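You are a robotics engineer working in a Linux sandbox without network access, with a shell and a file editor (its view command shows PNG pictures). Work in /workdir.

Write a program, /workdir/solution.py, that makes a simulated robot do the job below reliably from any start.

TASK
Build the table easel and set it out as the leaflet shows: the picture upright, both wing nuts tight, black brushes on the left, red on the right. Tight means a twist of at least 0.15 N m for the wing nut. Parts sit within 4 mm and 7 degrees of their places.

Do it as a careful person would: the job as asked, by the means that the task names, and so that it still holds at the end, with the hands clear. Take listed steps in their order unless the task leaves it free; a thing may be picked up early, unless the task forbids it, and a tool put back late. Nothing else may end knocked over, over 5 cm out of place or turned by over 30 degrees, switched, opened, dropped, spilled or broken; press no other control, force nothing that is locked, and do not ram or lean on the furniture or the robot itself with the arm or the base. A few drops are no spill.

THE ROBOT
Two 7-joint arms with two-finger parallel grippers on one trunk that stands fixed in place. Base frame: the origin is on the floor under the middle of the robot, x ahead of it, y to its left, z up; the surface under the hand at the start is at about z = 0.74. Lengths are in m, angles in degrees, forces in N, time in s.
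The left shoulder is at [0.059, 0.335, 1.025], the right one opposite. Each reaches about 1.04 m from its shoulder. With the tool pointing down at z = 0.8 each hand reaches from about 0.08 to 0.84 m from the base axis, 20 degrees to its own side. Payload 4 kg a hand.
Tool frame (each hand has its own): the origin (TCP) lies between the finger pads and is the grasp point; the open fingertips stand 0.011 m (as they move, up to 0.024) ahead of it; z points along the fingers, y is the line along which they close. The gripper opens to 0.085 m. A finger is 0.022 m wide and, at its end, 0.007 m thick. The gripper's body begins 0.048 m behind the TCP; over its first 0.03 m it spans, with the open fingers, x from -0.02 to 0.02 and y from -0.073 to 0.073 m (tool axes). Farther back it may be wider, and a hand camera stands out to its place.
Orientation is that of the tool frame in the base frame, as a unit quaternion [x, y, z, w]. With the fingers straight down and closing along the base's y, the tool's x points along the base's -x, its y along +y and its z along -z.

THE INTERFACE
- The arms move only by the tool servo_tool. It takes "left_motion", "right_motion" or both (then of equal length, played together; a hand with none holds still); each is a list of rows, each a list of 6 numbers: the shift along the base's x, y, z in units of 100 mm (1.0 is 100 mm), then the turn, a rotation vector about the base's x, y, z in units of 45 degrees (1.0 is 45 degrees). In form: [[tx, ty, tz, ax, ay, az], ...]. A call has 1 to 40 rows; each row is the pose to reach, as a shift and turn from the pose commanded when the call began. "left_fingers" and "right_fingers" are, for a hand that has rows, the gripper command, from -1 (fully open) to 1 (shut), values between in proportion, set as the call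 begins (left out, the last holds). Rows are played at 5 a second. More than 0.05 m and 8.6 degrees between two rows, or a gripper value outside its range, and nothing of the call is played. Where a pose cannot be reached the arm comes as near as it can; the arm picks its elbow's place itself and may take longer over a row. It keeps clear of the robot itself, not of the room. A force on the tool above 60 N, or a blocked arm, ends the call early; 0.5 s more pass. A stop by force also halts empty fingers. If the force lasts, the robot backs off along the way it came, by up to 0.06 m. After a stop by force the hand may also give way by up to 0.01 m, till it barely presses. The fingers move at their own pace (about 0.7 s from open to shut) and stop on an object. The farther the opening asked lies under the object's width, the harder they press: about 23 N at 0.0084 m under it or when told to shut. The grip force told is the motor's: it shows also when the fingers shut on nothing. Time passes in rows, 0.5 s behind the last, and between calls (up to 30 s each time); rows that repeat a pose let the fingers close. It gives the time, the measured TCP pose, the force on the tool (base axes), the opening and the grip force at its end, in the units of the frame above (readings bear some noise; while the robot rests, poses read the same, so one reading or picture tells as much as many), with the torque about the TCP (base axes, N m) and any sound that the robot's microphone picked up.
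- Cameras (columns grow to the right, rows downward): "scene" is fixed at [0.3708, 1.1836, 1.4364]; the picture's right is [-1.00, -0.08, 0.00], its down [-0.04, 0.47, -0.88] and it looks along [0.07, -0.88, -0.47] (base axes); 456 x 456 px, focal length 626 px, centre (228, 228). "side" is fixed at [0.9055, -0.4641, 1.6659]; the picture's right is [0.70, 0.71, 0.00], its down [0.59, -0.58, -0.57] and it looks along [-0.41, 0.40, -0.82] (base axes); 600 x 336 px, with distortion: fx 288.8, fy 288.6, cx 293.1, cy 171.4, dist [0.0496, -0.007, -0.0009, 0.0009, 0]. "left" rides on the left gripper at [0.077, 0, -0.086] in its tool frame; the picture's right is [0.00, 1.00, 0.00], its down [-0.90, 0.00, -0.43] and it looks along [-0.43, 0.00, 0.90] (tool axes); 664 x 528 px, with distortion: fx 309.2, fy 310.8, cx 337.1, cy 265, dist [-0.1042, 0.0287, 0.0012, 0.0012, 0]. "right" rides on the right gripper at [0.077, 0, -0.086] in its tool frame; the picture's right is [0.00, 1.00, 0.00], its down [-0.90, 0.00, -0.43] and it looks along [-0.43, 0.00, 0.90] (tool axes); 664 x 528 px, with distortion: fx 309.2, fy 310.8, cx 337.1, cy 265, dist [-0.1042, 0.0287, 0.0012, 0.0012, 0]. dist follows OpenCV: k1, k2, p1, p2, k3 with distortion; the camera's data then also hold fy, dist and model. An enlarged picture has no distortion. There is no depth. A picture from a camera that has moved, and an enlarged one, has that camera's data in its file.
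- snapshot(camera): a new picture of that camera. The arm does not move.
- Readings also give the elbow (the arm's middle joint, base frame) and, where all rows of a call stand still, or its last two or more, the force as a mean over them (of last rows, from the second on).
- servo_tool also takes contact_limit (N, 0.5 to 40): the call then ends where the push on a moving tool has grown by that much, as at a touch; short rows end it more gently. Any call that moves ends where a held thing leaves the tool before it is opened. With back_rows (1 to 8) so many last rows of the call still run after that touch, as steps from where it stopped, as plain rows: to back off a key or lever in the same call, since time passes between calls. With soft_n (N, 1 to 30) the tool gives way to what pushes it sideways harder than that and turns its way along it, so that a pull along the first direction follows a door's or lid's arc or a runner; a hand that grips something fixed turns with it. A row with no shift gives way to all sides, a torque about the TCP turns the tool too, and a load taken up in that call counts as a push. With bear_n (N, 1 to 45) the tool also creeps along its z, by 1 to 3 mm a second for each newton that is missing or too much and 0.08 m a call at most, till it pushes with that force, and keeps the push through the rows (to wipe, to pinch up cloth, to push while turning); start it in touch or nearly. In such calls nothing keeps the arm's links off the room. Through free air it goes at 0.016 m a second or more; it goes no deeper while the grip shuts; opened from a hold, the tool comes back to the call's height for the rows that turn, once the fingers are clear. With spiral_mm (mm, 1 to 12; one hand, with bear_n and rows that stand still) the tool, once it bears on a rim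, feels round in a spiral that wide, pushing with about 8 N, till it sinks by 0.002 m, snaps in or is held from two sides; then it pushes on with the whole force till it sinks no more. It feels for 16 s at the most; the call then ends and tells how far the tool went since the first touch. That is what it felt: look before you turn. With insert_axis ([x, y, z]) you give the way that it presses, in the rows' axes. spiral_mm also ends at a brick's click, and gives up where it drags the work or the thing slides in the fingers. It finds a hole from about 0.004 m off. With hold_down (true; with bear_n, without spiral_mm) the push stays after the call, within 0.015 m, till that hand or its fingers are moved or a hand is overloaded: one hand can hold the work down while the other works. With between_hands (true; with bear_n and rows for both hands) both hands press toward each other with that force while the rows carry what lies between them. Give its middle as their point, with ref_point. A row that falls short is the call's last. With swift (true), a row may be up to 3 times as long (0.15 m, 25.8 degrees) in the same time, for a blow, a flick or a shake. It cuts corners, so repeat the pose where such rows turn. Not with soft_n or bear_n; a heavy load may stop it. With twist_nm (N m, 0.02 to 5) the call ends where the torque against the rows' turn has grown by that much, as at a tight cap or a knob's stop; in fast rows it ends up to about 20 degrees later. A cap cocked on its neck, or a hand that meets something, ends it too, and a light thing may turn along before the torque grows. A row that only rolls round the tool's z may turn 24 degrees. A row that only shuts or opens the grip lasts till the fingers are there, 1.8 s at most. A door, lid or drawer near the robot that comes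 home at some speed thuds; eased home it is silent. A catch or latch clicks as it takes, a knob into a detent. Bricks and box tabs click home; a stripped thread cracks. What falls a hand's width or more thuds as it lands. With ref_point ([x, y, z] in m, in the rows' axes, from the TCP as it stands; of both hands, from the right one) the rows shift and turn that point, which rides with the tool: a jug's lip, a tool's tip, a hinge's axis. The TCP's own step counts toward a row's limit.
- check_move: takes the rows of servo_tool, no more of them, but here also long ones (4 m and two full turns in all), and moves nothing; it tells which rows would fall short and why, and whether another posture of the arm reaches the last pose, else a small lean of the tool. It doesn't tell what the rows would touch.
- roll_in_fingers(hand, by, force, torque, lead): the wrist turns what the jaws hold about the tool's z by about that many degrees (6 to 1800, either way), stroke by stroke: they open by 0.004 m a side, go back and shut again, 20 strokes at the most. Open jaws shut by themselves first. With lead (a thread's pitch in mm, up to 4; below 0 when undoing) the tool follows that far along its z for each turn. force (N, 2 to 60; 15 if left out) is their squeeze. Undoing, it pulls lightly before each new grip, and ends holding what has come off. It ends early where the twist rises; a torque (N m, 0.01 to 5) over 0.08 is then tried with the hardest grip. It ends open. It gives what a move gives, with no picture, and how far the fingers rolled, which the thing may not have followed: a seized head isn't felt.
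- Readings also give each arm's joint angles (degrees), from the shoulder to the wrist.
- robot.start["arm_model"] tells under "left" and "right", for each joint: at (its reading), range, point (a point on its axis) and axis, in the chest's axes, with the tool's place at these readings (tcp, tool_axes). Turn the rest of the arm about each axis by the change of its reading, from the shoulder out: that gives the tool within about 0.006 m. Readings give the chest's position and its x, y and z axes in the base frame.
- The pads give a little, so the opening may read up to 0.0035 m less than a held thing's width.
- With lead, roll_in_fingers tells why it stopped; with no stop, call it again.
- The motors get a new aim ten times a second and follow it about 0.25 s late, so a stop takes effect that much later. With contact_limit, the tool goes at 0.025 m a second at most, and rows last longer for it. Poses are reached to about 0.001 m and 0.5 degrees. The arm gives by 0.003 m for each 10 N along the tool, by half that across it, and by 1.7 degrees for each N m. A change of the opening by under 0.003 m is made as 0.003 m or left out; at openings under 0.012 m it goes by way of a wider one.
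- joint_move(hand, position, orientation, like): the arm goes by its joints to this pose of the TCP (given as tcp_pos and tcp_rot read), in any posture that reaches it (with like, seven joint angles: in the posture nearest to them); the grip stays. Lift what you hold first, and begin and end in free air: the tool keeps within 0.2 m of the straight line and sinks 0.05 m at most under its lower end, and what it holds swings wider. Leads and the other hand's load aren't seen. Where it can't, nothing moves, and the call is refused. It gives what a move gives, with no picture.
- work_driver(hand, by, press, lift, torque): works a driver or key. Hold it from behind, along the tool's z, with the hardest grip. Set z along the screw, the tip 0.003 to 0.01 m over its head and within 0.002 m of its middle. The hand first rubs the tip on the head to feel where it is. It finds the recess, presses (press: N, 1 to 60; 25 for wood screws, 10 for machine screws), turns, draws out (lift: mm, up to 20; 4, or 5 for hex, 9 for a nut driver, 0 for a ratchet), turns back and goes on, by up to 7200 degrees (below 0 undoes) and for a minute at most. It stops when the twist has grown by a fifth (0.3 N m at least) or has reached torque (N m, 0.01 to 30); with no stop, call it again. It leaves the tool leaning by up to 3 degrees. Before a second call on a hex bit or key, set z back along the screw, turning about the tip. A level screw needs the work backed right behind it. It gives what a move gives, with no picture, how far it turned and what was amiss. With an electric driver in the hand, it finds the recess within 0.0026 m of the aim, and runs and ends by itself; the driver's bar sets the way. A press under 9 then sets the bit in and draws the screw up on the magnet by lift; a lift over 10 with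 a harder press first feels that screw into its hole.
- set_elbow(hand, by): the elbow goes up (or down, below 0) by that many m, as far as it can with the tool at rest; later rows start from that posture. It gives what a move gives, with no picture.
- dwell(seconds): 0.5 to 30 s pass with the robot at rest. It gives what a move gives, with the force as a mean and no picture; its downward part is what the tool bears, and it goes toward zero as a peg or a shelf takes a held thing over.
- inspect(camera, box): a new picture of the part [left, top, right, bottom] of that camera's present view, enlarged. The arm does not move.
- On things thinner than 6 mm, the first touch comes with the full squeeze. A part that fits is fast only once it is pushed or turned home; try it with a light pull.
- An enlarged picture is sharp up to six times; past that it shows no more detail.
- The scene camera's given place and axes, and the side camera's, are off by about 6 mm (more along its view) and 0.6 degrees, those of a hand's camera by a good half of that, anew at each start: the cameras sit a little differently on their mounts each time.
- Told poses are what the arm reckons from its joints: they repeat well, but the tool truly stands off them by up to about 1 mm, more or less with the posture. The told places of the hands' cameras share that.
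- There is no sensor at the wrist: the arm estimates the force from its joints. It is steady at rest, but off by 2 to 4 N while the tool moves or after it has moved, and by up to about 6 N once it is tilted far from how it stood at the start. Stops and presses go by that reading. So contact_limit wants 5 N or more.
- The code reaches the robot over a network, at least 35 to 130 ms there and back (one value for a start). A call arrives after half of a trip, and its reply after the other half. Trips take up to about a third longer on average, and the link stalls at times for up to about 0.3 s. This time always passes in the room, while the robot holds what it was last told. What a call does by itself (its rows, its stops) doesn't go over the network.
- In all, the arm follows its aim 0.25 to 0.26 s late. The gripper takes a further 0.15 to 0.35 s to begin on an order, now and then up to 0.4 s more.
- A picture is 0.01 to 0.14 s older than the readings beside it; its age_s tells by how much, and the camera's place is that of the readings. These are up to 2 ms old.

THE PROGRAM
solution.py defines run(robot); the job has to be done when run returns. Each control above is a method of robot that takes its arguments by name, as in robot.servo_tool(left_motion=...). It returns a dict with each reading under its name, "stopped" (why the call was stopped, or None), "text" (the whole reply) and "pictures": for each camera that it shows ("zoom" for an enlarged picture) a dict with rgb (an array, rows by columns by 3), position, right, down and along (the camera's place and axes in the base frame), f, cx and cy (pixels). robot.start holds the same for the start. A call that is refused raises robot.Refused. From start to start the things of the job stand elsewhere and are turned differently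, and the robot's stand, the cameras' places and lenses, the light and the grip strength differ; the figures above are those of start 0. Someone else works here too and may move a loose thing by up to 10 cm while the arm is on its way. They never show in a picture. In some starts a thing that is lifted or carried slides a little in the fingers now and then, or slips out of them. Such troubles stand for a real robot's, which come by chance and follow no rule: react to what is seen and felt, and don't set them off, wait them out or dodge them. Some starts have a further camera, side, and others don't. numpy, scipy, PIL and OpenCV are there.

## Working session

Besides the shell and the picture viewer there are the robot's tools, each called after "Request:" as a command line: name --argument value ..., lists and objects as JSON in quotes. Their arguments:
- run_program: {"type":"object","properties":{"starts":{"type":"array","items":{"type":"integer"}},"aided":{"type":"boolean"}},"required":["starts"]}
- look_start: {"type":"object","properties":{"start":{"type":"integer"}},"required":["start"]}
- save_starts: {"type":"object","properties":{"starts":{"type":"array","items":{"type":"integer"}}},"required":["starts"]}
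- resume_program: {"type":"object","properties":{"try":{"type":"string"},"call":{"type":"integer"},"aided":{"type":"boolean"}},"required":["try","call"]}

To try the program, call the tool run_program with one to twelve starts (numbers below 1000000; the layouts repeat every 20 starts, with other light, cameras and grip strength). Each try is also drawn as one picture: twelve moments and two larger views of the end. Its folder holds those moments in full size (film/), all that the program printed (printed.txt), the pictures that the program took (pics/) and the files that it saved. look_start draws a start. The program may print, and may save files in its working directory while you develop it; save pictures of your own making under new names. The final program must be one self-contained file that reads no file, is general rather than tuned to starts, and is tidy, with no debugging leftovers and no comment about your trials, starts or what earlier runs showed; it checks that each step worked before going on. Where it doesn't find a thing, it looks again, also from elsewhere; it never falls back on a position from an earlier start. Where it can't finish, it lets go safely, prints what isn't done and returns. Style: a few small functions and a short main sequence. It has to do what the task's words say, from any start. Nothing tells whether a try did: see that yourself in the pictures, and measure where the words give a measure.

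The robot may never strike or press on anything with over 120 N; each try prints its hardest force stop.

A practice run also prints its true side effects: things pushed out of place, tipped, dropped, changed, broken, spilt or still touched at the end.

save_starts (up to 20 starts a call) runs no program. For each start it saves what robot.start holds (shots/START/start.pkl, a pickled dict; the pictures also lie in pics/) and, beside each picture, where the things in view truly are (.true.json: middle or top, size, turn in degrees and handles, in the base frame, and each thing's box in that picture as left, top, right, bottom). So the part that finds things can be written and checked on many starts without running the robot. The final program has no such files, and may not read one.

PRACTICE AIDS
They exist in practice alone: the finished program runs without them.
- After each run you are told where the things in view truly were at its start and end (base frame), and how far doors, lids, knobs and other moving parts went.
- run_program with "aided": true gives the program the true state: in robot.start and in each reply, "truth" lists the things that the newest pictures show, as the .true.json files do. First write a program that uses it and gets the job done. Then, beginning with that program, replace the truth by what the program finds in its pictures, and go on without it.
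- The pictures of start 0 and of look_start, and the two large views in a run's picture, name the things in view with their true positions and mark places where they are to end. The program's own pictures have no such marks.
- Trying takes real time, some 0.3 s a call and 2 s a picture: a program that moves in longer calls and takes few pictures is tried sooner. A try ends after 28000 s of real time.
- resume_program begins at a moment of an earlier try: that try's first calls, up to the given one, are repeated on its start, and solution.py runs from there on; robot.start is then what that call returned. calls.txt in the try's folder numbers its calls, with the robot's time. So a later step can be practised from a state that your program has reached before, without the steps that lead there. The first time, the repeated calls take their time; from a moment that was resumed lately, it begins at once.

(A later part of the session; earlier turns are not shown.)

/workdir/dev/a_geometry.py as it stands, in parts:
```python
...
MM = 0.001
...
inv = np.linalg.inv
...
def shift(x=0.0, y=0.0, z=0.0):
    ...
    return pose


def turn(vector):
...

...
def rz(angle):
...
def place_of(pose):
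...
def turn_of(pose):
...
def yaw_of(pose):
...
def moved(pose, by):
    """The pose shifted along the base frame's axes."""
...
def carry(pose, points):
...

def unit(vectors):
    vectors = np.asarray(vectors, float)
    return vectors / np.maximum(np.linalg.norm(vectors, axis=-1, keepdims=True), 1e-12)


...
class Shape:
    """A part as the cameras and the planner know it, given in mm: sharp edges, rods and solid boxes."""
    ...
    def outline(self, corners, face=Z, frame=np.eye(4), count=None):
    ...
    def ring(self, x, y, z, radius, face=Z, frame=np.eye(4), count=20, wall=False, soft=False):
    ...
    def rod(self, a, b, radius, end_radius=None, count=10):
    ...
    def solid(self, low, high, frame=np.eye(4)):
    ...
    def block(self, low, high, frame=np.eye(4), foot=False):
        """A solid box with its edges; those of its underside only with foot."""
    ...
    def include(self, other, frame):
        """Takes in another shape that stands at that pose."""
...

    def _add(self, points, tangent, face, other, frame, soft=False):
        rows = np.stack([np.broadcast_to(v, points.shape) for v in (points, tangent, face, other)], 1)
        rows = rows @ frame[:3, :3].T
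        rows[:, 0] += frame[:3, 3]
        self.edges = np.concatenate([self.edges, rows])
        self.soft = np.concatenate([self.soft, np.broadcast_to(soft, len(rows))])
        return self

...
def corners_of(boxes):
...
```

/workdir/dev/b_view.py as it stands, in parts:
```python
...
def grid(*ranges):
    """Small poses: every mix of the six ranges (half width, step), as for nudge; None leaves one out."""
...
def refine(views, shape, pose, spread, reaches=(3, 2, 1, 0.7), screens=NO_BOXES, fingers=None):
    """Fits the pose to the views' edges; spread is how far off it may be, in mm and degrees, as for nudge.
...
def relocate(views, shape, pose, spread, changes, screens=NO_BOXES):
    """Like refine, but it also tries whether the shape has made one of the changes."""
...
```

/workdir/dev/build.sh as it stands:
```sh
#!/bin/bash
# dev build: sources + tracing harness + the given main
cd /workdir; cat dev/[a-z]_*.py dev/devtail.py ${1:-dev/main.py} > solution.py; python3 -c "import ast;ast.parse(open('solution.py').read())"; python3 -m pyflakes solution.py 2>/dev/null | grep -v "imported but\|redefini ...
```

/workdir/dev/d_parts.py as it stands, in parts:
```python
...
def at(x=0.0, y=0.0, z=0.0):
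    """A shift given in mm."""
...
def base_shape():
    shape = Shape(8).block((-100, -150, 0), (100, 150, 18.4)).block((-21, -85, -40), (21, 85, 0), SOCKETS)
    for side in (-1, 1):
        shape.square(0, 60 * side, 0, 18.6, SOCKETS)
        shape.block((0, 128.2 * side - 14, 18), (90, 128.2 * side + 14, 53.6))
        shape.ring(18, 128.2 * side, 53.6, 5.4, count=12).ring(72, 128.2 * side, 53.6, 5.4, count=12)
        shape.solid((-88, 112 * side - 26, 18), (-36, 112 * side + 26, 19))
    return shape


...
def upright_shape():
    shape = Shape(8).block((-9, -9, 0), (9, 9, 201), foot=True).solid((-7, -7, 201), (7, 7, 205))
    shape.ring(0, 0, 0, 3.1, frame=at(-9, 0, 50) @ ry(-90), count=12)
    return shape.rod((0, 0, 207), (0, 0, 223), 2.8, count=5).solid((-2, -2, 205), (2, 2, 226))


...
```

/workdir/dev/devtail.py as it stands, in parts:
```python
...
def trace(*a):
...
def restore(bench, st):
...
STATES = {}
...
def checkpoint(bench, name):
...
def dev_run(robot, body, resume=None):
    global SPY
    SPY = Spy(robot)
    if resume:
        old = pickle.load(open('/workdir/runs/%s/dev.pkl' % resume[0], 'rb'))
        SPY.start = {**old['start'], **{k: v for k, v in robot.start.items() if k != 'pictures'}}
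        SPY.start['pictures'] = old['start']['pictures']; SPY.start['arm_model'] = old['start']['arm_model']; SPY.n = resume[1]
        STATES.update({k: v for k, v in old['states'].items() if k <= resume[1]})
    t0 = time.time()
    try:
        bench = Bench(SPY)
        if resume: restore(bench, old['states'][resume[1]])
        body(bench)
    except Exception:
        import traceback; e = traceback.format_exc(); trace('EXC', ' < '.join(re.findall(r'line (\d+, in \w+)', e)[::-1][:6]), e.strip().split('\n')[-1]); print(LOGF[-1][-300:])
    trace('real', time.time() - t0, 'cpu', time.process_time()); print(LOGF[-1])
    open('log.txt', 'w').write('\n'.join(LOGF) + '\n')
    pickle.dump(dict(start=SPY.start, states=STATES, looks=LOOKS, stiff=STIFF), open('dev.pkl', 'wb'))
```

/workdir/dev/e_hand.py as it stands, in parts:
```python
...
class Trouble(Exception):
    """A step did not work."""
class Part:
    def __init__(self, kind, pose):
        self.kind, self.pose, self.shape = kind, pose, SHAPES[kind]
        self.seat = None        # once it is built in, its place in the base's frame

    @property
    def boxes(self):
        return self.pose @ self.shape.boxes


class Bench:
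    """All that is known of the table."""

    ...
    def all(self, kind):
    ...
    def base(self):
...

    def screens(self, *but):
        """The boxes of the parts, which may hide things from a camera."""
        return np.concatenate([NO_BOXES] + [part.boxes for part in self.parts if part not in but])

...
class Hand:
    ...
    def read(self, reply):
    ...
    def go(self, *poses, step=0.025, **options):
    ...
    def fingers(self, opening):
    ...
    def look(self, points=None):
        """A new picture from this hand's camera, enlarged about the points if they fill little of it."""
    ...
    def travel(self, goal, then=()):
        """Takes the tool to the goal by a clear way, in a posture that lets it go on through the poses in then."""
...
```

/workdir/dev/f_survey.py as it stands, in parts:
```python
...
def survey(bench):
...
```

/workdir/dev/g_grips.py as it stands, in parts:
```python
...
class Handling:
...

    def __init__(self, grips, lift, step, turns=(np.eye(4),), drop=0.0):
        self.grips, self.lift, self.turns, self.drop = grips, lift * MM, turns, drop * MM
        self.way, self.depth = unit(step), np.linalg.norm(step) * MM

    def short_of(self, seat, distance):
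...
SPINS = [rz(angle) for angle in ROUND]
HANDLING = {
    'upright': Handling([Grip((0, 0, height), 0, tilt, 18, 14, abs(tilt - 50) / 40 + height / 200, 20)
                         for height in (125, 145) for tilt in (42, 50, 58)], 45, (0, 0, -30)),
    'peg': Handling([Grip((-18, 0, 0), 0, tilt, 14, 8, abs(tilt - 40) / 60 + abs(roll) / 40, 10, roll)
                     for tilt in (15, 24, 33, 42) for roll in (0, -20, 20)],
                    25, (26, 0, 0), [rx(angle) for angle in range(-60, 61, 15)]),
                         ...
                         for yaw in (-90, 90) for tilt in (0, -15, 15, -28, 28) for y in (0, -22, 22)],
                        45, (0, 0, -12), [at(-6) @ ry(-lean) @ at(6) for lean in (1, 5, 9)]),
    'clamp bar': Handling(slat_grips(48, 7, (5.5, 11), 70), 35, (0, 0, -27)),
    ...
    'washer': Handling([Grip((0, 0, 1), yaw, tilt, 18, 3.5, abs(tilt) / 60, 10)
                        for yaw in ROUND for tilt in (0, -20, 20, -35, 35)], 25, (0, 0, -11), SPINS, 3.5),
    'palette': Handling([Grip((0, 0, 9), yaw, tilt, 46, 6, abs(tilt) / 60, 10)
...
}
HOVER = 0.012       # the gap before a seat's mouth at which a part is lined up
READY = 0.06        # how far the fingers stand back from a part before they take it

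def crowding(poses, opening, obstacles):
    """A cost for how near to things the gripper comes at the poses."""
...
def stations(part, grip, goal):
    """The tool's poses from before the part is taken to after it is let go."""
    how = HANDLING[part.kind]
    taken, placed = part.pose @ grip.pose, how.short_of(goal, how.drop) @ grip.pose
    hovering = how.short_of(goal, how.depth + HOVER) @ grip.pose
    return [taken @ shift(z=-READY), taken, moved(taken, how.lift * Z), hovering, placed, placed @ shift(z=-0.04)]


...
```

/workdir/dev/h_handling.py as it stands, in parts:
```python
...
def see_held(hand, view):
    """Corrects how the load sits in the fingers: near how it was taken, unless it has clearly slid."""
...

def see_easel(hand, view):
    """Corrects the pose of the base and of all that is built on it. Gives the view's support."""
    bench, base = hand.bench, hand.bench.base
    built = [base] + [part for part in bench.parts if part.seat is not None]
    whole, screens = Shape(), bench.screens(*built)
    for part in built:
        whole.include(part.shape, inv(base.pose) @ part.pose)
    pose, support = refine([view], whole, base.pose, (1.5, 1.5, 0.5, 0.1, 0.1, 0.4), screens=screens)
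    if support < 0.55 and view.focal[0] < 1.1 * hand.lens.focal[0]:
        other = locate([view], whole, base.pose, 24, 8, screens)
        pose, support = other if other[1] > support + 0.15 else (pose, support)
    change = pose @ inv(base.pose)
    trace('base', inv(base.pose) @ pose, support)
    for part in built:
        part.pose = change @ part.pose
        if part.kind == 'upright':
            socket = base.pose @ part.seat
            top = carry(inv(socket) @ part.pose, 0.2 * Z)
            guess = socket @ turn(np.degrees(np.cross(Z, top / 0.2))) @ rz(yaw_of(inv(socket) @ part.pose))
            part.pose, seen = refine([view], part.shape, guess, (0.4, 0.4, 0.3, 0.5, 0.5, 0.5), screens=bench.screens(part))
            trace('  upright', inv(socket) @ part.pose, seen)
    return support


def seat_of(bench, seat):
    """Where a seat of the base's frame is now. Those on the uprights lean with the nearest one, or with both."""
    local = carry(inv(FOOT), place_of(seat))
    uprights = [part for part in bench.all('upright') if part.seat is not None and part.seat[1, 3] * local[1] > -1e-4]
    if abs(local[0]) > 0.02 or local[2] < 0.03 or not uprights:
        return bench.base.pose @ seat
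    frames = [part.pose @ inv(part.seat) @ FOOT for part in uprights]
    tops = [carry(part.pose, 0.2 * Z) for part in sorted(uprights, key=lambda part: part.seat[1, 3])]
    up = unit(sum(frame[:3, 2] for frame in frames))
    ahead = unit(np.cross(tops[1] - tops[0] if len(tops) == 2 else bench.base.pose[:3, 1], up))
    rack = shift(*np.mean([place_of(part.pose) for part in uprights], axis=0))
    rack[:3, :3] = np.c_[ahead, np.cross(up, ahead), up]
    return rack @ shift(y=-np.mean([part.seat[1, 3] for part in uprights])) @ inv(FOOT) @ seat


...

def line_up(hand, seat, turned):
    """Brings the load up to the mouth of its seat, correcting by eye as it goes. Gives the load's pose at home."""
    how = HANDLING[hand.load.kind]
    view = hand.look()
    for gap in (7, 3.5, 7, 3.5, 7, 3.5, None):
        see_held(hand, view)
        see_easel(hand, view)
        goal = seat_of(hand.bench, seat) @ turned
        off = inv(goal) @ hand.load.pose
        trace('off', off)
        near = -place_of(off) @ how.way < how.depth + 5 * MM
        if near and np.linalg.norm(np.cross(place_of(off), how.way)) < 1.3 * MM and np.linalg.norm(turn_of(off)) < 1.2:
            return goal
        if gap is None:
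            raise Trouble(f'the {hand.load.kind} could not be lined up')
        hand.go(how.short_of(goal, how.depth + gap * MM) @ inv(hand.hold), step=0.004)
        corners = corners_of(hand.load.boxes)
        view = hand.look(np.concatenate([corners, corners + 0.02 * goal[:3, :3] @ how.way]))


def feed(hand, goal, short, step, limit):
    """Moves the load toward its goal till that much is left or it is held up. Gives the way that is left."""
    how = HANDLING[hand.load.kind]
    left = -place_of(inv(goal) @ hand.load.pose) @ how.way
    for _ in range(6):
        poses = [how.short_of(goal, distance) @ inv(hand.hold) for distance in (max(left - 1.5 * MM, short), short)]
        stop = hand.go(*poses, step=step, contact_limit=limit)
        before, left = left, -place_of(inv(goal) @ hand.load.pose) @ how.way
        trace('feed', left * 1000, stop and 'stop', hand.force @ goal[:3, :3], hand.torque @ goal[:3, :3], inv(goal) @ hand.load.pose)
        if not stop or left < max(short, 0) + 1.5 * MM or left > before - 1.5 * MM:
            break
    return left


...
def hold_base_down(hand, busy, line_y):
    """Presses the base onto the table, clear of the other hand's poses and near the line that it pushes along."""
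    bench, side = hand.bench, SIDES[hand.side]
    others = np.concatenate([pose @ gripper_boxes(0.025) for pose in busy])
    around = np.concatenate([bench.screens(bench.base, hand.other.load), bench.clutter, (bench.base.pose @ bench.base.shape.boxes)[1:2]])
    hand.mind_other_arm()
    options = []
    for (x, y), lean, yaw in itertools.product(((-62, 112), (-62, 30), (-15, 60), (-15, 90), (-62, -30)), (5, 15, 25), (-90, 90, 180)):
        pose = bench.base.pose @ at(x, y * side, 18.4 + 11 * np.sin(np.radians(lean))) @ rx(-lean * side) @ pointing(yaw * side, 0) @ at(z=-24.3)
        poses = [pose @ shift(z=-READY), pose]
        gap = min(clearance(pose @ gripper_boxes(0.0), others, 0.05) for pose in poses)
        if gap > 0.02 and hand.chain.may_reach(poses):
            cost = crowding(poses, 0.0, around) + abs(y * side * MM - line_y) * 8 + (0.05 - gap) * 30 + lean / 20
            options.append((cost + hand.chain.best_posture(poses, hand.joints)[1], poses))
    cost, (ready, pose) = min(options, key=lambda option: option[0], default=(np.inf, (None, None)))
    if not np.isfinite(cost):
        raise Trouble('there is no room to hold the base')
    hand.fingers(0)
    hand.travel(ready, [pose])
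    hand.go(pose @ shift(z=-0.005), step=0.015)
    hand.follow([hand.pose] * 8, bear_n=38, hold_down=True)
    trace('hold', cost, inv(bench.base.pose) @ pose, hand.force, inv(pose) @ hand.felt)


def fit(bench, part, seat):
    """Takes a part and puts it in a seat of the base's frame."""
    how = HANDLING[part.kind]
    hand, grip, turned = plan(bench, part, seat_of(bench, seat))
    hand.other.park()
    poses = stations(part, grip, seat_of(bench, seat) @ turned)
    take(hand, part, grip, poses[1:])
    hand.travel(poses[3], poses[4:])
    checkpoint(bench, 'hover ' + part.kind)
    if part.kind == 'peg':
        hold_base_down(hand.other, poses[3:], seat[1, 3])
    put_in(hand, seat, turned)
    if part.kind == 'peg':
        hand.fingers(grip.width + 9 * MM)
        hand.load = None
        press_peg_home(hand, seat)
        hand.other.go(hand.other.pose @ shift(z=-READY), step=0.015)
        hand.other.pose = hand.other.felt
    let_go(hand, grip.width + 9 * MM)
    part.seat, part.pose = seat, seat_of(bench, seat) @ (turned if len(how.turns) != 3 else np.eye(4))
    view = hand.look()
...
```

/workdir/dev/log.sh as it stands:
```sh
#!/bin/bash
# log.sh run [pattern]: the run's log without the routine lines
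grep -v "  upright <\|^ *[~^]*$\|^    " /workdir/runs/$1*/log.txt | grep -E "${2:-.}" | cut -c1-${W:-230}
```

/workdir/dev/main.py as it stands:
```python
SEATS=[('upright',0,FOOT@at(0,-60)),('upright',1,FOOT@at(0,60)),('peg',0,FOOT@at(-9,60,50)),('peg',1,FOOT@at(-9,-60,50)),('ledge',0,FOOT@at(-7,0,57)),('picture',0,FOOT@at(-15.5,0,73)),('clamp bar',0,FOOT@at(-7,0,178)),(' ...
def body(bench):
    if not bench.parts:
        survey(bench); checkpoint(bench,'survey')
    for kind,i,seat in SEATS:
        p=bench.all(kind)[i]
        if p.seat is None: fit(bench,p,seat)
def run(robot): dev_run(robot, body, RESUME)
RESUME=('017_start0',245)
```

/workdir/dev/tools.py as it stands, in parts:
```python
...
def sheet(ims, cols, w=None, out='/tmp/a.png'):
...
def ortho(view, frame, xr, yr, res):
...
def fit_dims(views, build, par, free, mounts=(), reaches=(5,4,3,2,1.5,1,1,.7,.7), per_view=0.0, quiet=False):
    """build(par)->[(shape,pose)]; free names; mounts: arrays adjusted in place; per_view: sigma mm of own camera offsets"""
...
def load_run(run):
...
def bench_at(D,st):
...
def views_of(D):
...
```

```bash
cd /workdir; W=200 dev/log.sh 019 'feed|off|seated|plan|gripped|lifted|\*|short|held|base'; python3 - <<'E'
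exec(open('dev/tools.py').read())
D=load_run('019'); L=[l['n'] for l in D['looks']]; print(L)
import subprocess; subprocess.run(['python3','dev/show.py','019','2','600','all',*map(str,L[-4:])])
E
```

```text
[245 363s] plan head rail 1.38 left <-0.0 6.3 22.2|116.4 116.4 -20.5> <0.0 0.0 0.0|0.0 0.0 0.0>
[251 372s] gripped 24 24 [-1.3 -1.6 -0.2]
[252 374s] lifted 24 [-1.  -1.7 -0.8] [ 0.2  -0.33 -0.04]
[254 378s] held head rail <0.5 -0.1 0.5|0.0 -0.2 0.1> 0.943
[254 378s] base <-0.0 0.2 -0.0|-0.0 0.1 -0.1> 0.675
[254 378s] off <0.8 0.9 32.8|-0.3 0.2 -0.6>
[256 379s] held head rail <0.4 -0.0 0.5|0.1 -0.3 0.0> 0.962
[256 379s] base <0.3 -0.0 -0.2|-0.1 -0.1 -0.1> 0.847
[256 379s] off <0.3 -0.3 27.5|-0.1 0.2 0.1>
[258 380s] held head rail <0.4 -0.0 0.5|0.1 -0.3 0.1> 0.953
[258 380s] base <0.4 -0.4 0.1|-0.1 -0.1 0.1> 0.857
[258 380s] off <0.3 0.2 24.1|-0.0 -0.2 0.1>
[259 384s] feed 14.4 None [-1.7   0.28 -0.56] [-0.16 -0.34  0.02] <0.7 -0.1 14.4|-0.0 -0.3 0.1>
[260 385s] feed 4.42 None [-2.44  1.2   1.94] [-0.13 -0.49  0.24] <0.4 -0.4 4.4|-0.0 -0.3 0.3>
[261 388s]   * servo_tool stopped in row 12 (left hand): TOUCH
[261 388s] feed 0.799 stop [-1.56  1.32  1.72] [-0.17 -0.5   0.15] <0.3 0.7 0.8|0.0 -0.2 0.3>
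[265 392s] base <-0.6 0.7 0.2|-0.0 0.1 0.2> 0.632
[265 392s] seated head rail <0.3 -0.8 0.2|0.5 -0.4 -0.2> 0.905
[265 392s] plan washer 1.55 right <0.0 -6.1 23.6|-107.3 -107.3 -33.8> <0.0 0.0 0.0|0.0 0.0 -30.0>
[272 405s] gripped 18.1 18 [ 0.6  1.1 -1. ]
[273 406s] lifted 18.1 [-1.2  1.  -2. ] [-0.05 -0.53 -0.12]
[275 410s] held washer <-0.1 0.1 -0.0|-0.0 -0.1 -0.0> 0.962
[275 410s] base <1.1 0.2 -0.1|-0.1 0.0 1.2> 0.829
[275 410s] off <1.4 -2.3 24.6|0.1 -0.1 -0.9>
[277 412s] held washer <-0.1 -0.0 -0.1|0.0 -0.1 0.0> 0.923
[277 412s] base <0.0 -0.4 -0.0|-0.2 0.2 0.3> 0.761
[277 412s] off <-0.2 -1.6 17.8|-0.0 0.2 -0.3>
[279 413s] held washer <-0.1 -0.0 -0.1|0.0 -0.1 0.0> 0.923
[279 413s] base <-0.1 -0.0 0.5|-0.1 0.1 -0.0> 0.795
[279 413s] off <-0.3 -0.5 14.0|0.2 0.1 -0.3>
[280 417s]   * servo_tool stopped in row 16 (right hand): TOUCH
[280 417s] feed 11.2 stop [-0.18  1.39 -0.98] [ 0.1  -0.44 -0.12] <-0.2 -0.1 11.2|0.6 -0.3 0.1>
[281 419s]   * servo_tool stopped in row 10 (right hand): TOUCH
[281 419s] feed 11.2 stop [-0.11  1.18 -0.38] [ 0.12 -0.37 -0.09] <0.6 -0.0 11.2|-0.4 0.3 0.1>
[248, 254, 256, 258, 265, 269, 275, 277, 279]
```

View /tmp/a.png

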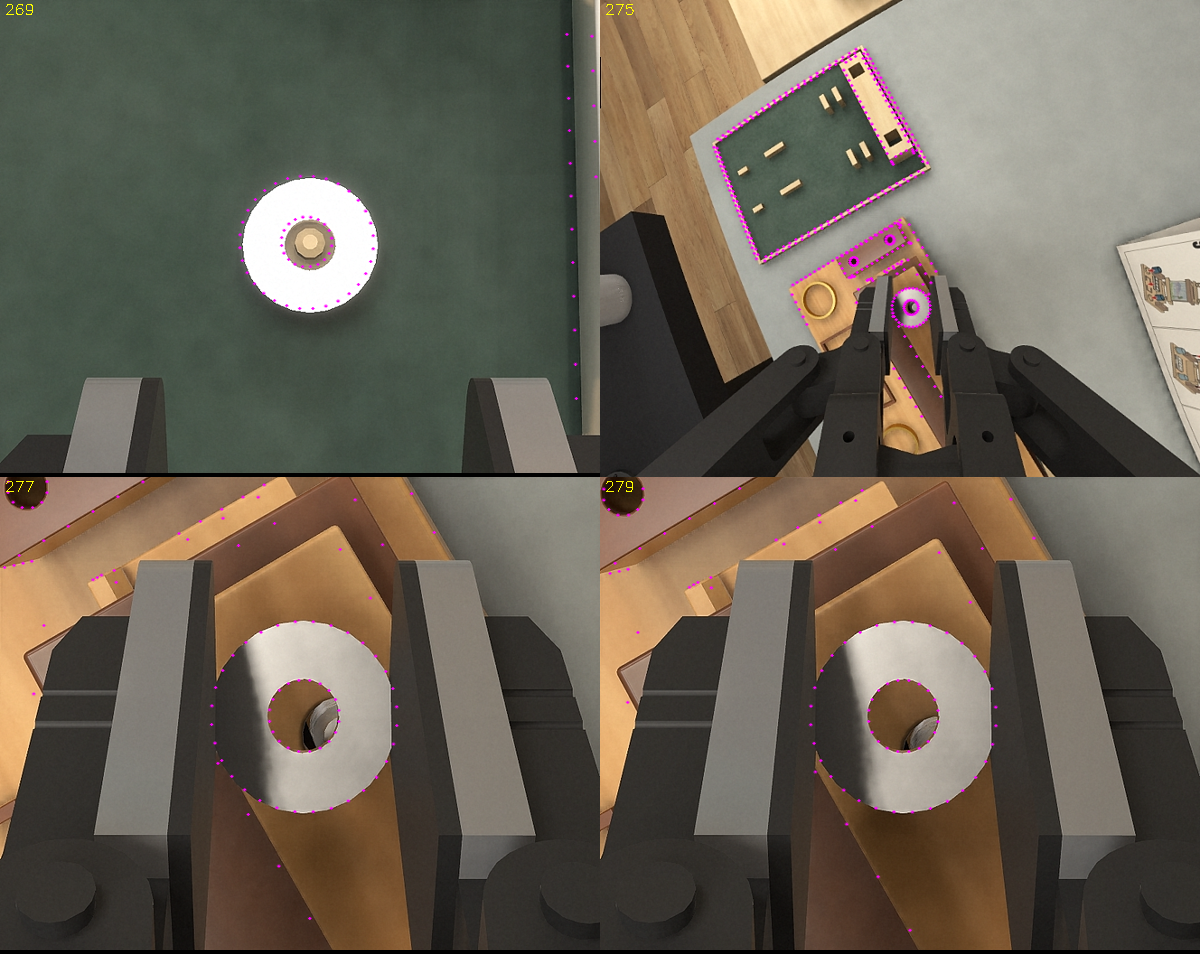

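```bash
cd /workdir; python3 - <<'E'
exec(open('dev/tools.py').read())
D=load_run('009'); V=views_of(D); b=bench_at(D,D['states'][30]); print([(v.n,v.side) for v in V])
ims=[]
for v in V[2:5]:
    pose,s=refine([v],b.base.shape,b.base.pose,(2,2,.3,.1,.1,1)); print(v.n,s)
    ims.append(ortho(v,pose@at(0,0,24),(-100,-20),(-150,150),0.25))
sheet(ims,1)
E
```

```text
[(3, 'right'), (4, 'left'), (11, 'right'), (13, 'right'), (19, 'right'), (21, 'right'), (24, 'left'), (26, 'left'), (28, 'left'), (30, 'left'), (33, 'left'), (39, 'left'), (41, 'left'), (43, 'left'), (51, 'left'), (57, 'left'), (63, 'left'), (65, 'left'), (67, 'left'), (69, 'left'), (77, 'left'), (81, 'right'), (87, 'right'), (89, 'right'), (91, 'right'), (93, 'right'), (101, 'right'), (104, 'right'), (110, 'right'), (112, 'right'), (114, 'right'), (122, 'right')]
11 0.922360248447205
13 0.9504950495049505
19 0.944078947368421
```

View /tmp/a.png

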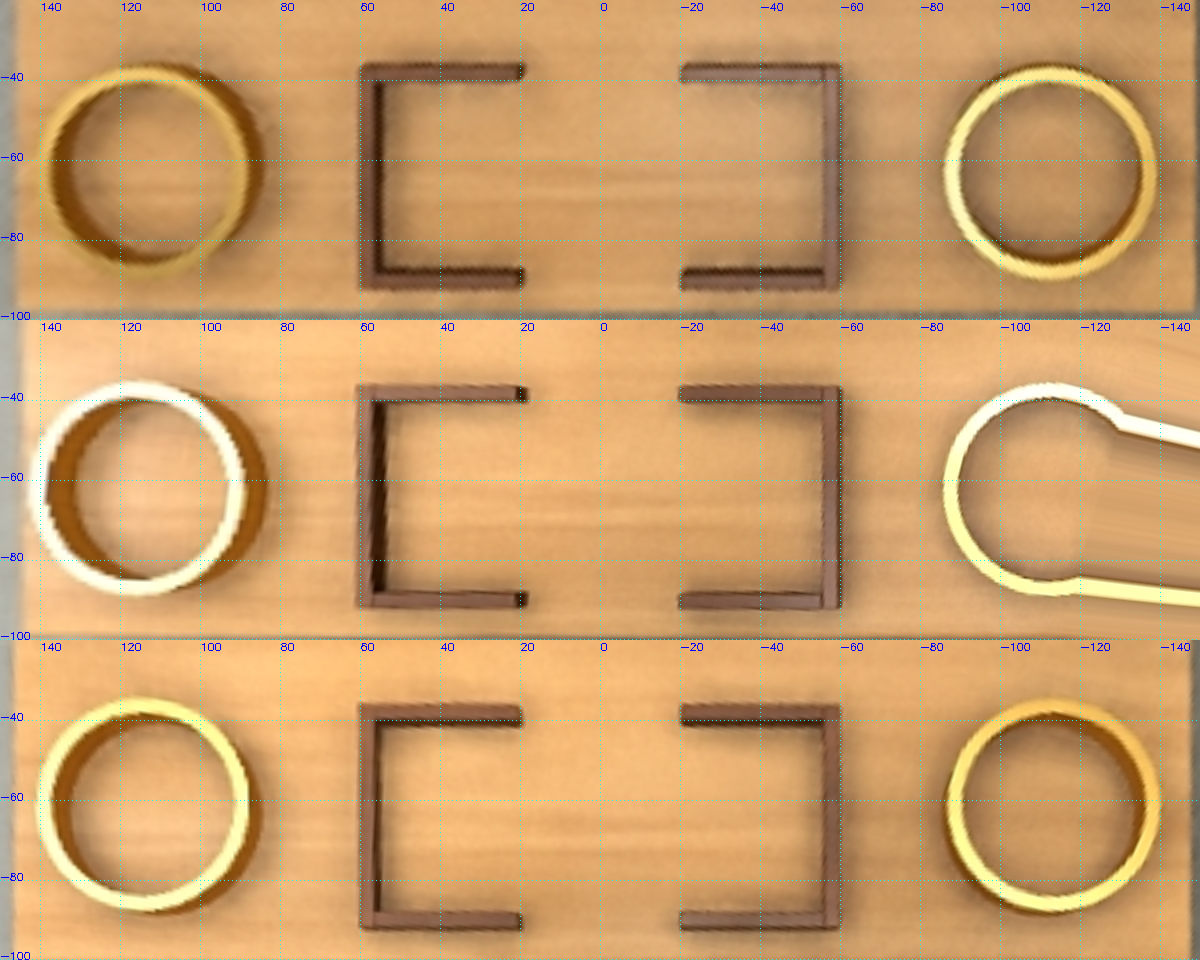

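```bash
cd /workdir; python3 - <<'E'
exec(open('dev/tools.py').read())
D=load_run('009'); V=views_of(D); b=bench_at(D,D['states'][30])
V=[v for v in V if v.n in(11,13,19,24,26,28)]
def build(p):
    s=Shape(4)
    for side in (-1,1):
        s.ring(p['cx'],p['cy']*side,p['rt'],p['ri'],count=24).ring(p['cx'],p['cy']*side,p['rt'],p['ro'],count=24)
        x0,x1,y0,y1,w,z=p['px']-p['hx'],p['px']+p['hx'],p['y0'],p['y1'],p['w'],p['pt']
        s.outline([(x,y*side,z) for x,y in ((x0,y0),(x0,y1),(x1,y1),(x1,y0),(x1+w,y0),(x1+w,y1+w),(x0-w,y1+w),(x0-w,y0))],count=6)
    return [(s,b.base.pose),(b.base.shape,b.base.pose)]
par=dict(cx=-62.2,cy=112.2,rt=28,ri=23,ro=26,px=-63.5,hx=24,y0=20,y1=56,w=3.5,pt=24)
p=fit_dims(V,build,par,list(par),per_view=1.0,reaches=(2,1.5,1,1,.7))
E
```

```text
n 2950 inl 0.72 med 0.15
{'cx': -62.21, 'cy': 112.23, 'rt': 27.77, 'ri': 22.65, 'ro': 26.04, 'px': -64.22, 'hx': 23.0, 'y0': 19.66, 'y1': 55.2, 'w': 5.56, 'pt': 21.96}
```

```bash
cd /workdir; python3 - <<'E'
exec(open('dev/tools.py').read())
D=load_run('009'); V=views_of(D); b=bench_at(D,D['states'][30])
V=[v for v in V if v.n in(11,13,19,24,26,28)]
def build(p):
    s=Shape(4)
    for side in (-1,1):
        x0,x1,y0,y1,w,z=p['px']-p['hx'],p['px']+p['hx'],p['y0'],p['y1'],p['w'],p['pt']
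        s.outline([(x,y*side,z) for x,y in ((x0,y0),(x0,y1),(x1,y1),(x1,y0),(x1+w,y0),(x1+w,y1+w),(x0-w,y1+w),(x0-w,y0))],count=6)
    return [(s,b.base.pose),(b.base.shape,b.base.pose)]
par=dict(px=-64.2,hx=24,y0=20,y1=56,w=4,pt=24)
p=fit_dims(V,build,par,['px','hx','y1','y0'],per_view=1.0,reaches=(1.5,1,.7))
p=fit_dims(V,build,par,list(par),per_view=1.0,reaches=(1,.7))
E
python3 dev/show.py 019 2 500 'washer:0:12' 277p 279p;  cp /tmp/a.png /tmp/b.png; python3 dev/show.py 019 2 500 'head rail:0:90' 265p
```

```text
n 2413 inl 0.63 med 0.205
{'px': -64.91, 'hx': 23.99, 'y1': 56.91, 'y0': 19.6}

n 2413 inl 0.68 med 0.174
{'px': -64.18, 'hx': 23.18, 'y0': 19.62, 'y1': 55.05, 'w': 5.53, 'pt': 22.89}
```

```bash
cd /workdir; python3 - <<'E'
s=open('dev/d_parts.py').read()
s=s.replace('''        shape.solid((-88, 112 * side - 26, 18), (-36, 112 * side + 26, 19))
''','''        shape.ring(-62.2, 112.2 * side, 27.8, 22.7).ring(-62.2, 112.2 * side, 27.8, 26)
        for yaw in range(0, 360, 45):
            shape.solid((23.5, -9, 18), (24.5, 9, 27.5), at(-62.2, 112.2 * side) @ rz(yaw))
        for low, high in (((24, 20), (28, 56)), ((-28, 20), (-24, 56)), ((-28, 56), (28, 60))):
            shape.block((*low, 18.4), (*high, 24), at(-64.2) @ rz(90 - 90 * side), foot=True)
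''')
s=s.replace("return shape.rod((0, 0, 207), (0, 0, 223), 2.8, count=5).solid","return shape.ring(0, 0, 225, 2.9, count=12, soft=True).rod((0, 0, 207), (0, 0, 224), 2.9, count=6).solid")
open('dev/d_parts.py','w').write(s)

s=open('dev/a_geometry.py').read()
s=s.replace('''    def _add(self, points,''','''    def within(self, radius):
        """Leaves out the edges and rods that are farther than that from the origin."""
        near = np.linalg.norm(self.edges[:, 0], axis=1) < radius
        self.edges, self.soft = self.edges[near], self.soft[near]
        self.rods = [rod for rod in self.rods if np.linalg.norm(rod[0], axis=1).min() < radius]
        return self

    def _add(self, points,''')
open('dev/a_geometry.py','w').write(s)

s=open('dev/h_handling.py').read()
a=s.index('def see_easel'); b=s.index('def seat_of')
s=s[:a]+'''def see_group(bench, views, parts, frame, spread, changes=None, radius=np.inf):
    """Corrects the poses of parts that are one body, from their edges near the frame. Gives the views' support."""
    shape, screens = Shape(), bench.screens(*parts)
    for part in parts:
        shape.include(part.shape, inv(frame) @ part.pose)
    if changes is None:
        pose, support = refine(views, shape.within(radius), frame, spread, screens=screens)
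    else:
        pose, support = relocate(views, shape.within(radius), frame, spread, changes, screens)
    trace('  group', len(parts), radius, inv(frame) @ pose, support)
    for part in parts:
        part.pose = pose @ inv(frame) @ part.pose
    return support


def see_easel(hand, view):
    """Corrects the pose of the base and of the uprights, which lean in their sockets. Gives the view's support."""
    bench, base = hand.bench, hand.bench.base
    level = shift(*place_of(base.pose)) @ rz(yaw_of(base.pose)) @ inv(base.pose)
    for part in bench.built:
        part.pose = level @ part.pose
    support = see_group(bench, [view], bench.built, base.pose, (2, 2, 1, 0.4, 0.4, 0.7))
    if support < 0.5:
        support = see_group(bench, [view], bench.built, base.pose, (2, 2, 1, 0.4, 0.4, 0.7),
                            grid((16, 2), (16, 2), None, None, None, (6, 1.5)))
    rests = [inv(seat_of(bench, part.seat)) @ part.pose for part in bench.built[1:]]
    for part in bench.built[1:3] if not any(part.kind == 'head rail' for part in bench.built) else ():
        socket = base.pose @ part.seat
        lean = turn(np.degrees(np.cross(Z, carry(inv(socket) @ part.pose, 0.2 * Z) / 0.2)))
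        guess = socket @ lean @ rz(yaw_of(inv(socket) @ part.pose))
        part.pose, seen = refine([view], part.shape, guess, (0.4, 0.4, 0.3, 0.5, 0.5, 0.5), screens=bench.screens(part))
        trace('  upright', inv(socket) @ part.pose, seen)
    for part, rest in list(zip(bench.built[1:], rests))[2:]:
        part.pose = seat_of(bench, part.seat) @ rest
    return support


'''+s[b:]
a=s.index('def line_up'); b=s.index('def feed(')
s=s[:a]+'''def line_up(hand, seat, turned):
    """Brings the load up to the mouth of its seat, correcting by eye as it goes. Gives the load's pose at home."""
    bench, how = hand.bench, HANDLING[hand.load.kind]
    views = [hand.look()]
    see_held(hand, views[0])
    see_easel(hand, views[0])
    for gap in (8, 3.5, 7, 3.5, 7, 3.5, None):
        mouth = how.short_of(seat_of(bench, seat), how.depth)
        see_group(bench, views[-3:], bench.built, mouth, (2, 2, 2, 0.3, 0.3, 0.4), grid((5, 1), (5, 1), (3, 1.5)), 0.085)
        goal = seat_of(bench, seat) @ turned
        off = inv(goal) @ hand.load.pose
        trace('off', off)
        near = -place_of(off) @ how.way < how.depth + 5 * MM
        if near and np.linalg.norm(np.cross(place_of(off), how.way)) < 1.3 * MM and np.linalg.norm(turn_of(off)) < 1.2:
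            return goal
        if gap is None:
            raise Trouble(f'the {hand.load.kind} could not be lined up')
        hand.go(how.short_of(goal, how.depth + gap * MM) @ inv(hand.hold), step=0.004)
        views.append(hand.look(np.concatenate([corners_of(hand.load.boxes), carry(mouth, 0.025 * np.r_[np.eye(3), -np.eye(3)])])))
        see_held(hand, views[-1])


'''+s[b:]
s=s.replace("part.seat, part.pose = seat, seat_of(bench, seat) @ (turned if len(how.turns) != 3 else np.eye(4))","part.seat, part.pose = seat, seat_of(bench, seat) @ (turned if how.keeps_turn else np.eye(4))")
open('dev/h_handling.py','w').write(s)

s=open('dev/e_hand.py').read()
s=s.replace('''    def screens(self, *but):''','''    @property
    def built(self):
        """The base, the uprights on it, and then the other parts that are in their seats."""
        seated = [part for part in self.parts if part.seat is not None]
        return [self.base] + sorted(seated, key=lambda part: part.kind != 'upright')

    def screens(self, *but):''')
open('dev/e_hand.py','w').write(s)

s=open('dev/g_grips.py').read()
s=s.replace('''drop=0.0):
        self.grips, self.lift, self.turns, self.drop = grips, lift * MM, turns, drop * MM
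''','''drop=0.0, hover=12, keeps_turn=True):
        self.grips, self.lift, self.turns, self.drop = grips, lift * MM, turns, drop * MM
        self.hover, self.keeps_turn = hover * MM, keeps_turn
''')
s=s.replace("for lean in (1, 5, 9)]),","for lean in (1, 5, 9)], keeps_turn=False),")
s=s.replace("25, (0, 0, -11), SPINS, 3.5)","25, (0, 0, -11), SPINS, 3.5, 28)")
s=s.replace("HOVER = 0.012       # the gap before a seat's mouth at which a part is lined up\n","").replace("how.depth + HOVER","how.depth + how.hover")
open('dev/g_grips.py','w').write(s)
E
sed -i "s/^RESUME=.*/RESUME=('019_start0',265)/; s/at(-62.2,0,18.4)/at(-64.2,0,18.4)/" dev/main.py dev/plantest.py; dev/build.sh
```

```text
(no output)
```

Request:
resume_program --try "019_start0" --call 265

```text
start 0: the program ran to its end; ended at 419 s after 17 calls; force stops 0; side effects: te washer0 is still touched; picture: runs/020_start0/film.png
truly, at the start (base frame, m): easel base middle [0.531, 0.049, 0.77], turned -86.0 degrees; easel upright middle [0.656, 0.425, 0.859], turned -89.0 degrees; ledge peg middle [0.484, -0.165, 0.761], turned -90.0 degrees; steel washer middle [0.48, -0.265, 0.756], turned -90.0 degrees; blue water pot middle [0.358, -0.309, 0.761], turned 43.0 degrees; easel upright middle [0.657, 0.305, 0.859], turned -89.0 degrees; ledge peg middle [0.484, -0.215, 0.761], turned -90.0 degrees; steel washer middle [0.48, -0.315, 0.756], turned -90.0 degrees; blue water pot middle [0.731, -0.359, 0.761], turned 106.0 degrees; easel ledge middle [0.549, 0.364, 0.757], turned -89.0 degrees; painted landscape block middle [0.604, 0.364, 0.798], turned -89.0 degrees; easel clamp bar middle [0.484, 0.363, 0.758], turned -89.0 degrees; easel head rail middle [0.421, 0.362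, 0.758], turned -89.0 degrees; four well china palette middle [0.541, -0.24, 0.754], turned -90.0 degrees; black mop paintbrush middle [0.658, -0.165, 0.83], turned -90.0 degrees; black mop paintbrush middle [0.658, -0.265, 0.83], turned -90.0 degrees
truly, at the end (base frame, m): easel base middle [0.534, 0.048, 0.77], turned -85.0 degrees; easel upright middle [0.604, 0.114, 0.875], turned -85.0 degrees; steel washer middle [0.626, 0.118, 0.987], turned -116.0 degrees; blue water pot middle [0.358, -0.309, 0.761], turned 43.0 degrees; easel upright middle [0.614, -0.005, 0.875], turned -85.0 degrees; steel washer middle [0.48, -0.315, 0.756], turned -90.0 degrees; blue water pot middle [0.731, -0.359, 0.761], turned 106.0 degrees; easel ledge middle [0.593, 0.054, 0.834], turned -85.0 degrees; painted landscape block middle [0.597, 0.054, 0.891], turned -85.0 degrees; easel clamp bar middle [0.617, 0.054, 0.944], turned -85.0 degrees; easel head rail middle [0.441, 0.362, 0.755], turned -88.0 degrees; four well china palette middle [0.541, -0.24, 0.754], turned -90.0 degrees; black mop paintbrush middle [0.658, -0.165, 0.83], turned -90.0 degrees; black mop paintbrush middle [0.658, -0.265, 0.83], turned -90.0 degrees; red sable paintbrush middle [0.658, -0.215, 0.826], turned -90.0 degrees; red sable paintbrush middle [0.658, -0.315, 0.826], turned -90.0 degrees
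[282 419s] EXC 1293, in put_in < 1342, in fit < 1433, in body < 1421, in dev_run <run_path>.Trouble: the washer did not enter its seat
[282 419s] real 45 cpu 2.93
```

```bash
cd /workdir; W=200 dev/log.sh 020 'feed|off|seated|plan|gripped|lifted|\*|short|held|group'; ls runs/020_start0/film runs/020_start0/pics | tail -40 | tr '\n' ' '; cd runs/020_start0/pics; python3 /workdir/dev/mont.py /tmp/a.png 4 380 0 $(ls *.png | sort -n | tail -9 | head -8)
```

```text
[265 392s] plan washer 1.55 right <0.0 -6.1 23.6|-107.3 -107.3 -33.8> <0.0 0.0 0.0|0.0 0.0 -30.0>
[272 405s] gripped 18.1 18 [-1.1  0.  -0.7]
[273 407s] lifted 18.1 [-0.2  0.  -2.6] [ 0.15 -0.49 -0.09]
[275 411s] held washer <0.1 -0.0 0.1|-0.0 0.0 -0.0> 0.942
[275 411s]   group 9 inf <1.1 0.1 0.2|-0.1 0.1 1.1> 0.763
[275 411s]   group 9 0.085 <0.7 -3.4 -4.5|0.0 -0.2 0.1> 0.607
[275 411s] off <1.2 1.3 43.4|0.3 0.7 -1.1>
[277 413s] held washer <0.1 0.0 0.1|-0.0 -0.0 -0.0> 0.962
[277 413s]   group 9 0.085 <0.3 0.6 -3.6|-0.0 -0.2 -0.9> 0.646
[277 413s] off <0.2 -0.8 23.2|-0.3 0.1 0.8>
[279 414s] held washer <0.1 -0.0 0.1|-0.0 0.0 -0.0> 0.942
[279 414s]   group 9 0.085 <1.6 -0.3 4.6|-0.2 -0.2 -0.5> 0.529
[279 414s] off <-1.5 -0.7 13.6|0.2 0.3 0.8>
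[281 415s] held washer <0.1 0.0 0.1|-0.0 0.0 0.0> 0.962
[281 415s]   group 9 0.085 <0.2 0.3 0.4|-0.2 0.1 0.4> 0.582
[281 415s] off <-0.5 -0.9 13.1|-0.2 -0.1 -0.7>
[282 419s]   * servo_tool stopped in row 12 (right hand): TOUCH
[282 419s] feed 12.8 stop [-0.58  1.12 -1.48] [ 0.18 -0.38 -0.08] <-0.1 0.6 12.8|0.6 -0.3 -0.2>
runs/020_start0/film: 00_363s.png 01_363s.png 02_384s.png 03_384s.png 04_384s.png 05_384s.png 06_404s.png 07_404s.png 08_404s.png 09_404s.png 10_419s.png 11_419s.png  runs/020_start0/pics: 309_left.json 309_left.png 313_zoom.json 313_zoom.png 320_right.json 320_right.png 322_zoom.json 322_zoom.png 324_zoom.json 324_zoom.png 326_zoom.json 326_zoom.png 
```

View /tmp/a.png

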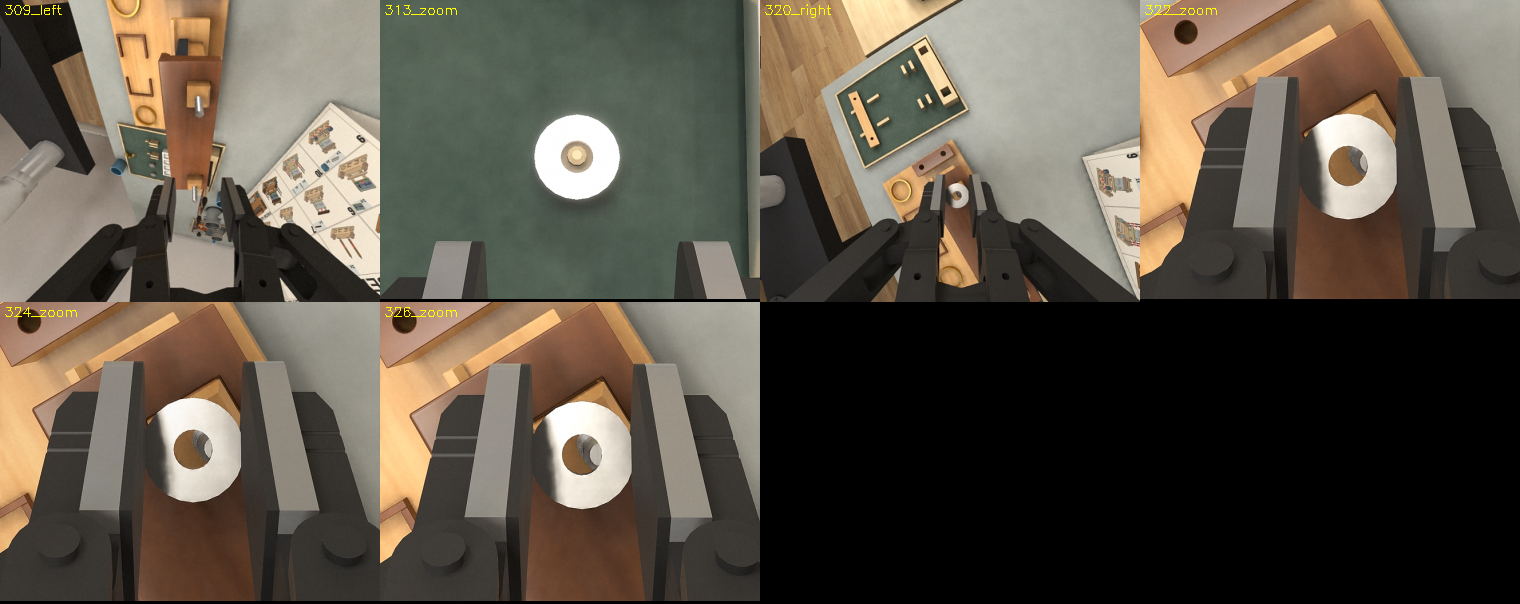

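```bash
cd /workdir; python3 - <<'E'
s=open('dev/g_grips.py').read()
s=s.replace("drop=0.0, hover=12, keeps_turn=True","drop=0.0, peek=0.0, keeps_turn=True").replace("self.hover, self.keeps_turn = hover * MM, keeps_turn","self.peek, self.keeps_turn = peek * MM, keeps_turn")
s=s.replace("SPINS, 3.5, 28)","SPINS, 3.5, 24)").replace("how.depth + how.hover) @ grip.pose","how.depth + HOVER) @ grip.pose")
s=s.replace("READY = 0.06 ","HOVER = 0.012       # the gap before a seat's mouth at which a part is lined up\nREADY = 0.06 ")
s=s.replace("# the gap before a seat's mouth at which a part is lined up\nREADY = 0.06        #","# the gap before a seat's mouth at which a part is lined up\nREADY = 0.06        #")
open('dev/g_grips.py','w').write(s)
s=open('dev/h_handling.py').read()
s=s.replace('''    see_easel(hand, views[0])
    for gap in (8, 3.5, 7, 3.5, 7, 3.5, None):
        mouth = how.short_of(seat_of(bench, seat), how.depth)
        see_group(bench, views[-3:], bench.built, mouth, (2, 2, 2, 0.3, 0.3, 0.4), grid((5, 1), (5, 1), (3, 1.5)), 0.085)
''','''    see_easel(hand, views[0])
    if how.peek:
        hand.go(moved(hand.pose @ shift(x=-how.peek), 0.012 * Z), step=0.008)
        views.append(hand.look(around(how.short_of(seat_of(bench, seat), how.depth), 0.03)))
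    for gap in (7, 3.5, 7, 3.5, 7, 3.5, None):
        mouth = how.short_of(seat_of(bench, seat), how.depth)
        see_group(bench, views[:2] + views[2:][-1:], bench.built, mouth, (2, 2, 2, 0.3, 0.3, 0.4), grid((5, 1), (5, 1), (3, 1.5)), 0.085)
''')
s=s.replace("carry(mouth, 0.025 * np.r_[np.eye(3), -np.eye(3)])])))","around(mouth, 0.025)])))")
s=s.replace("    around = np.concatenate([bench.screens(bench.base","    things = np.concatenate([bench.screens(bench.base").replace("crowding(poses, 0.0, around)","crowding(poses, 0.0, things)")
open('dev/h_handling.py','w').write(s)
s=open('dev/a_geometry.py').read()
s=s.replace('''def unit(vectors):''','''def around(pose, radius):
    return carry(pose, radius * np.r_[np.eye(3), -np.eye(3)])


def unit(vectors):''')
open('dev/a_geometry.py','w').write(s)
s=open('dev/devtail.py').read()
s=s.replace("restore(bench, old['states'][resume[1]])","restore(bench, old['states'][resume[-1]]); STATES[resume[1]] = old['states'][resume[-1]]")
open('dev/devtail.py','w').write(s)
s=open('dev/main.py').read()
a=s.index('def body')
s=s[:a]+'''def body(bench):
    if not bench.parts:
        survey(bench); checkpoint(bench,'survey')
    broken=False
    for k,(kind,i,seat) in enumerate(SEATS):
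        p=bench.all(kind)[i]
        if p.seat is None and not (broken and k<8):
            try: fit(bench,p,seat)
            except Trouble as e:
                trace('TROUBLE',kind,e); broken=True
                if kind=='washer' and bench.all('head rail')[0].seat is None: continue
                for h in bench.hands.values():
                    h.pose=h.felt; h.go(moved(h.pose,(-.02,0,.05)))
                    if h.load:
                        l=h.load; h.look(); h.travel(l.start@inv(h.hold)@shift(z=-.002)); h.fingers(h.opening+.01); h.load=None; h.go(h.pose@shift(z=-.05))
def run(robot): dev_run(robot, body, RESUME)
RESUME=None
'''
s=s.replace("            try: fit(","            p.start=p.pose\n            if broken and kind=='washer': continue\n            try: fit(")
open('dev/main.py','w').write(s)
E
dev/build.sh
```

```text
(no output)
```

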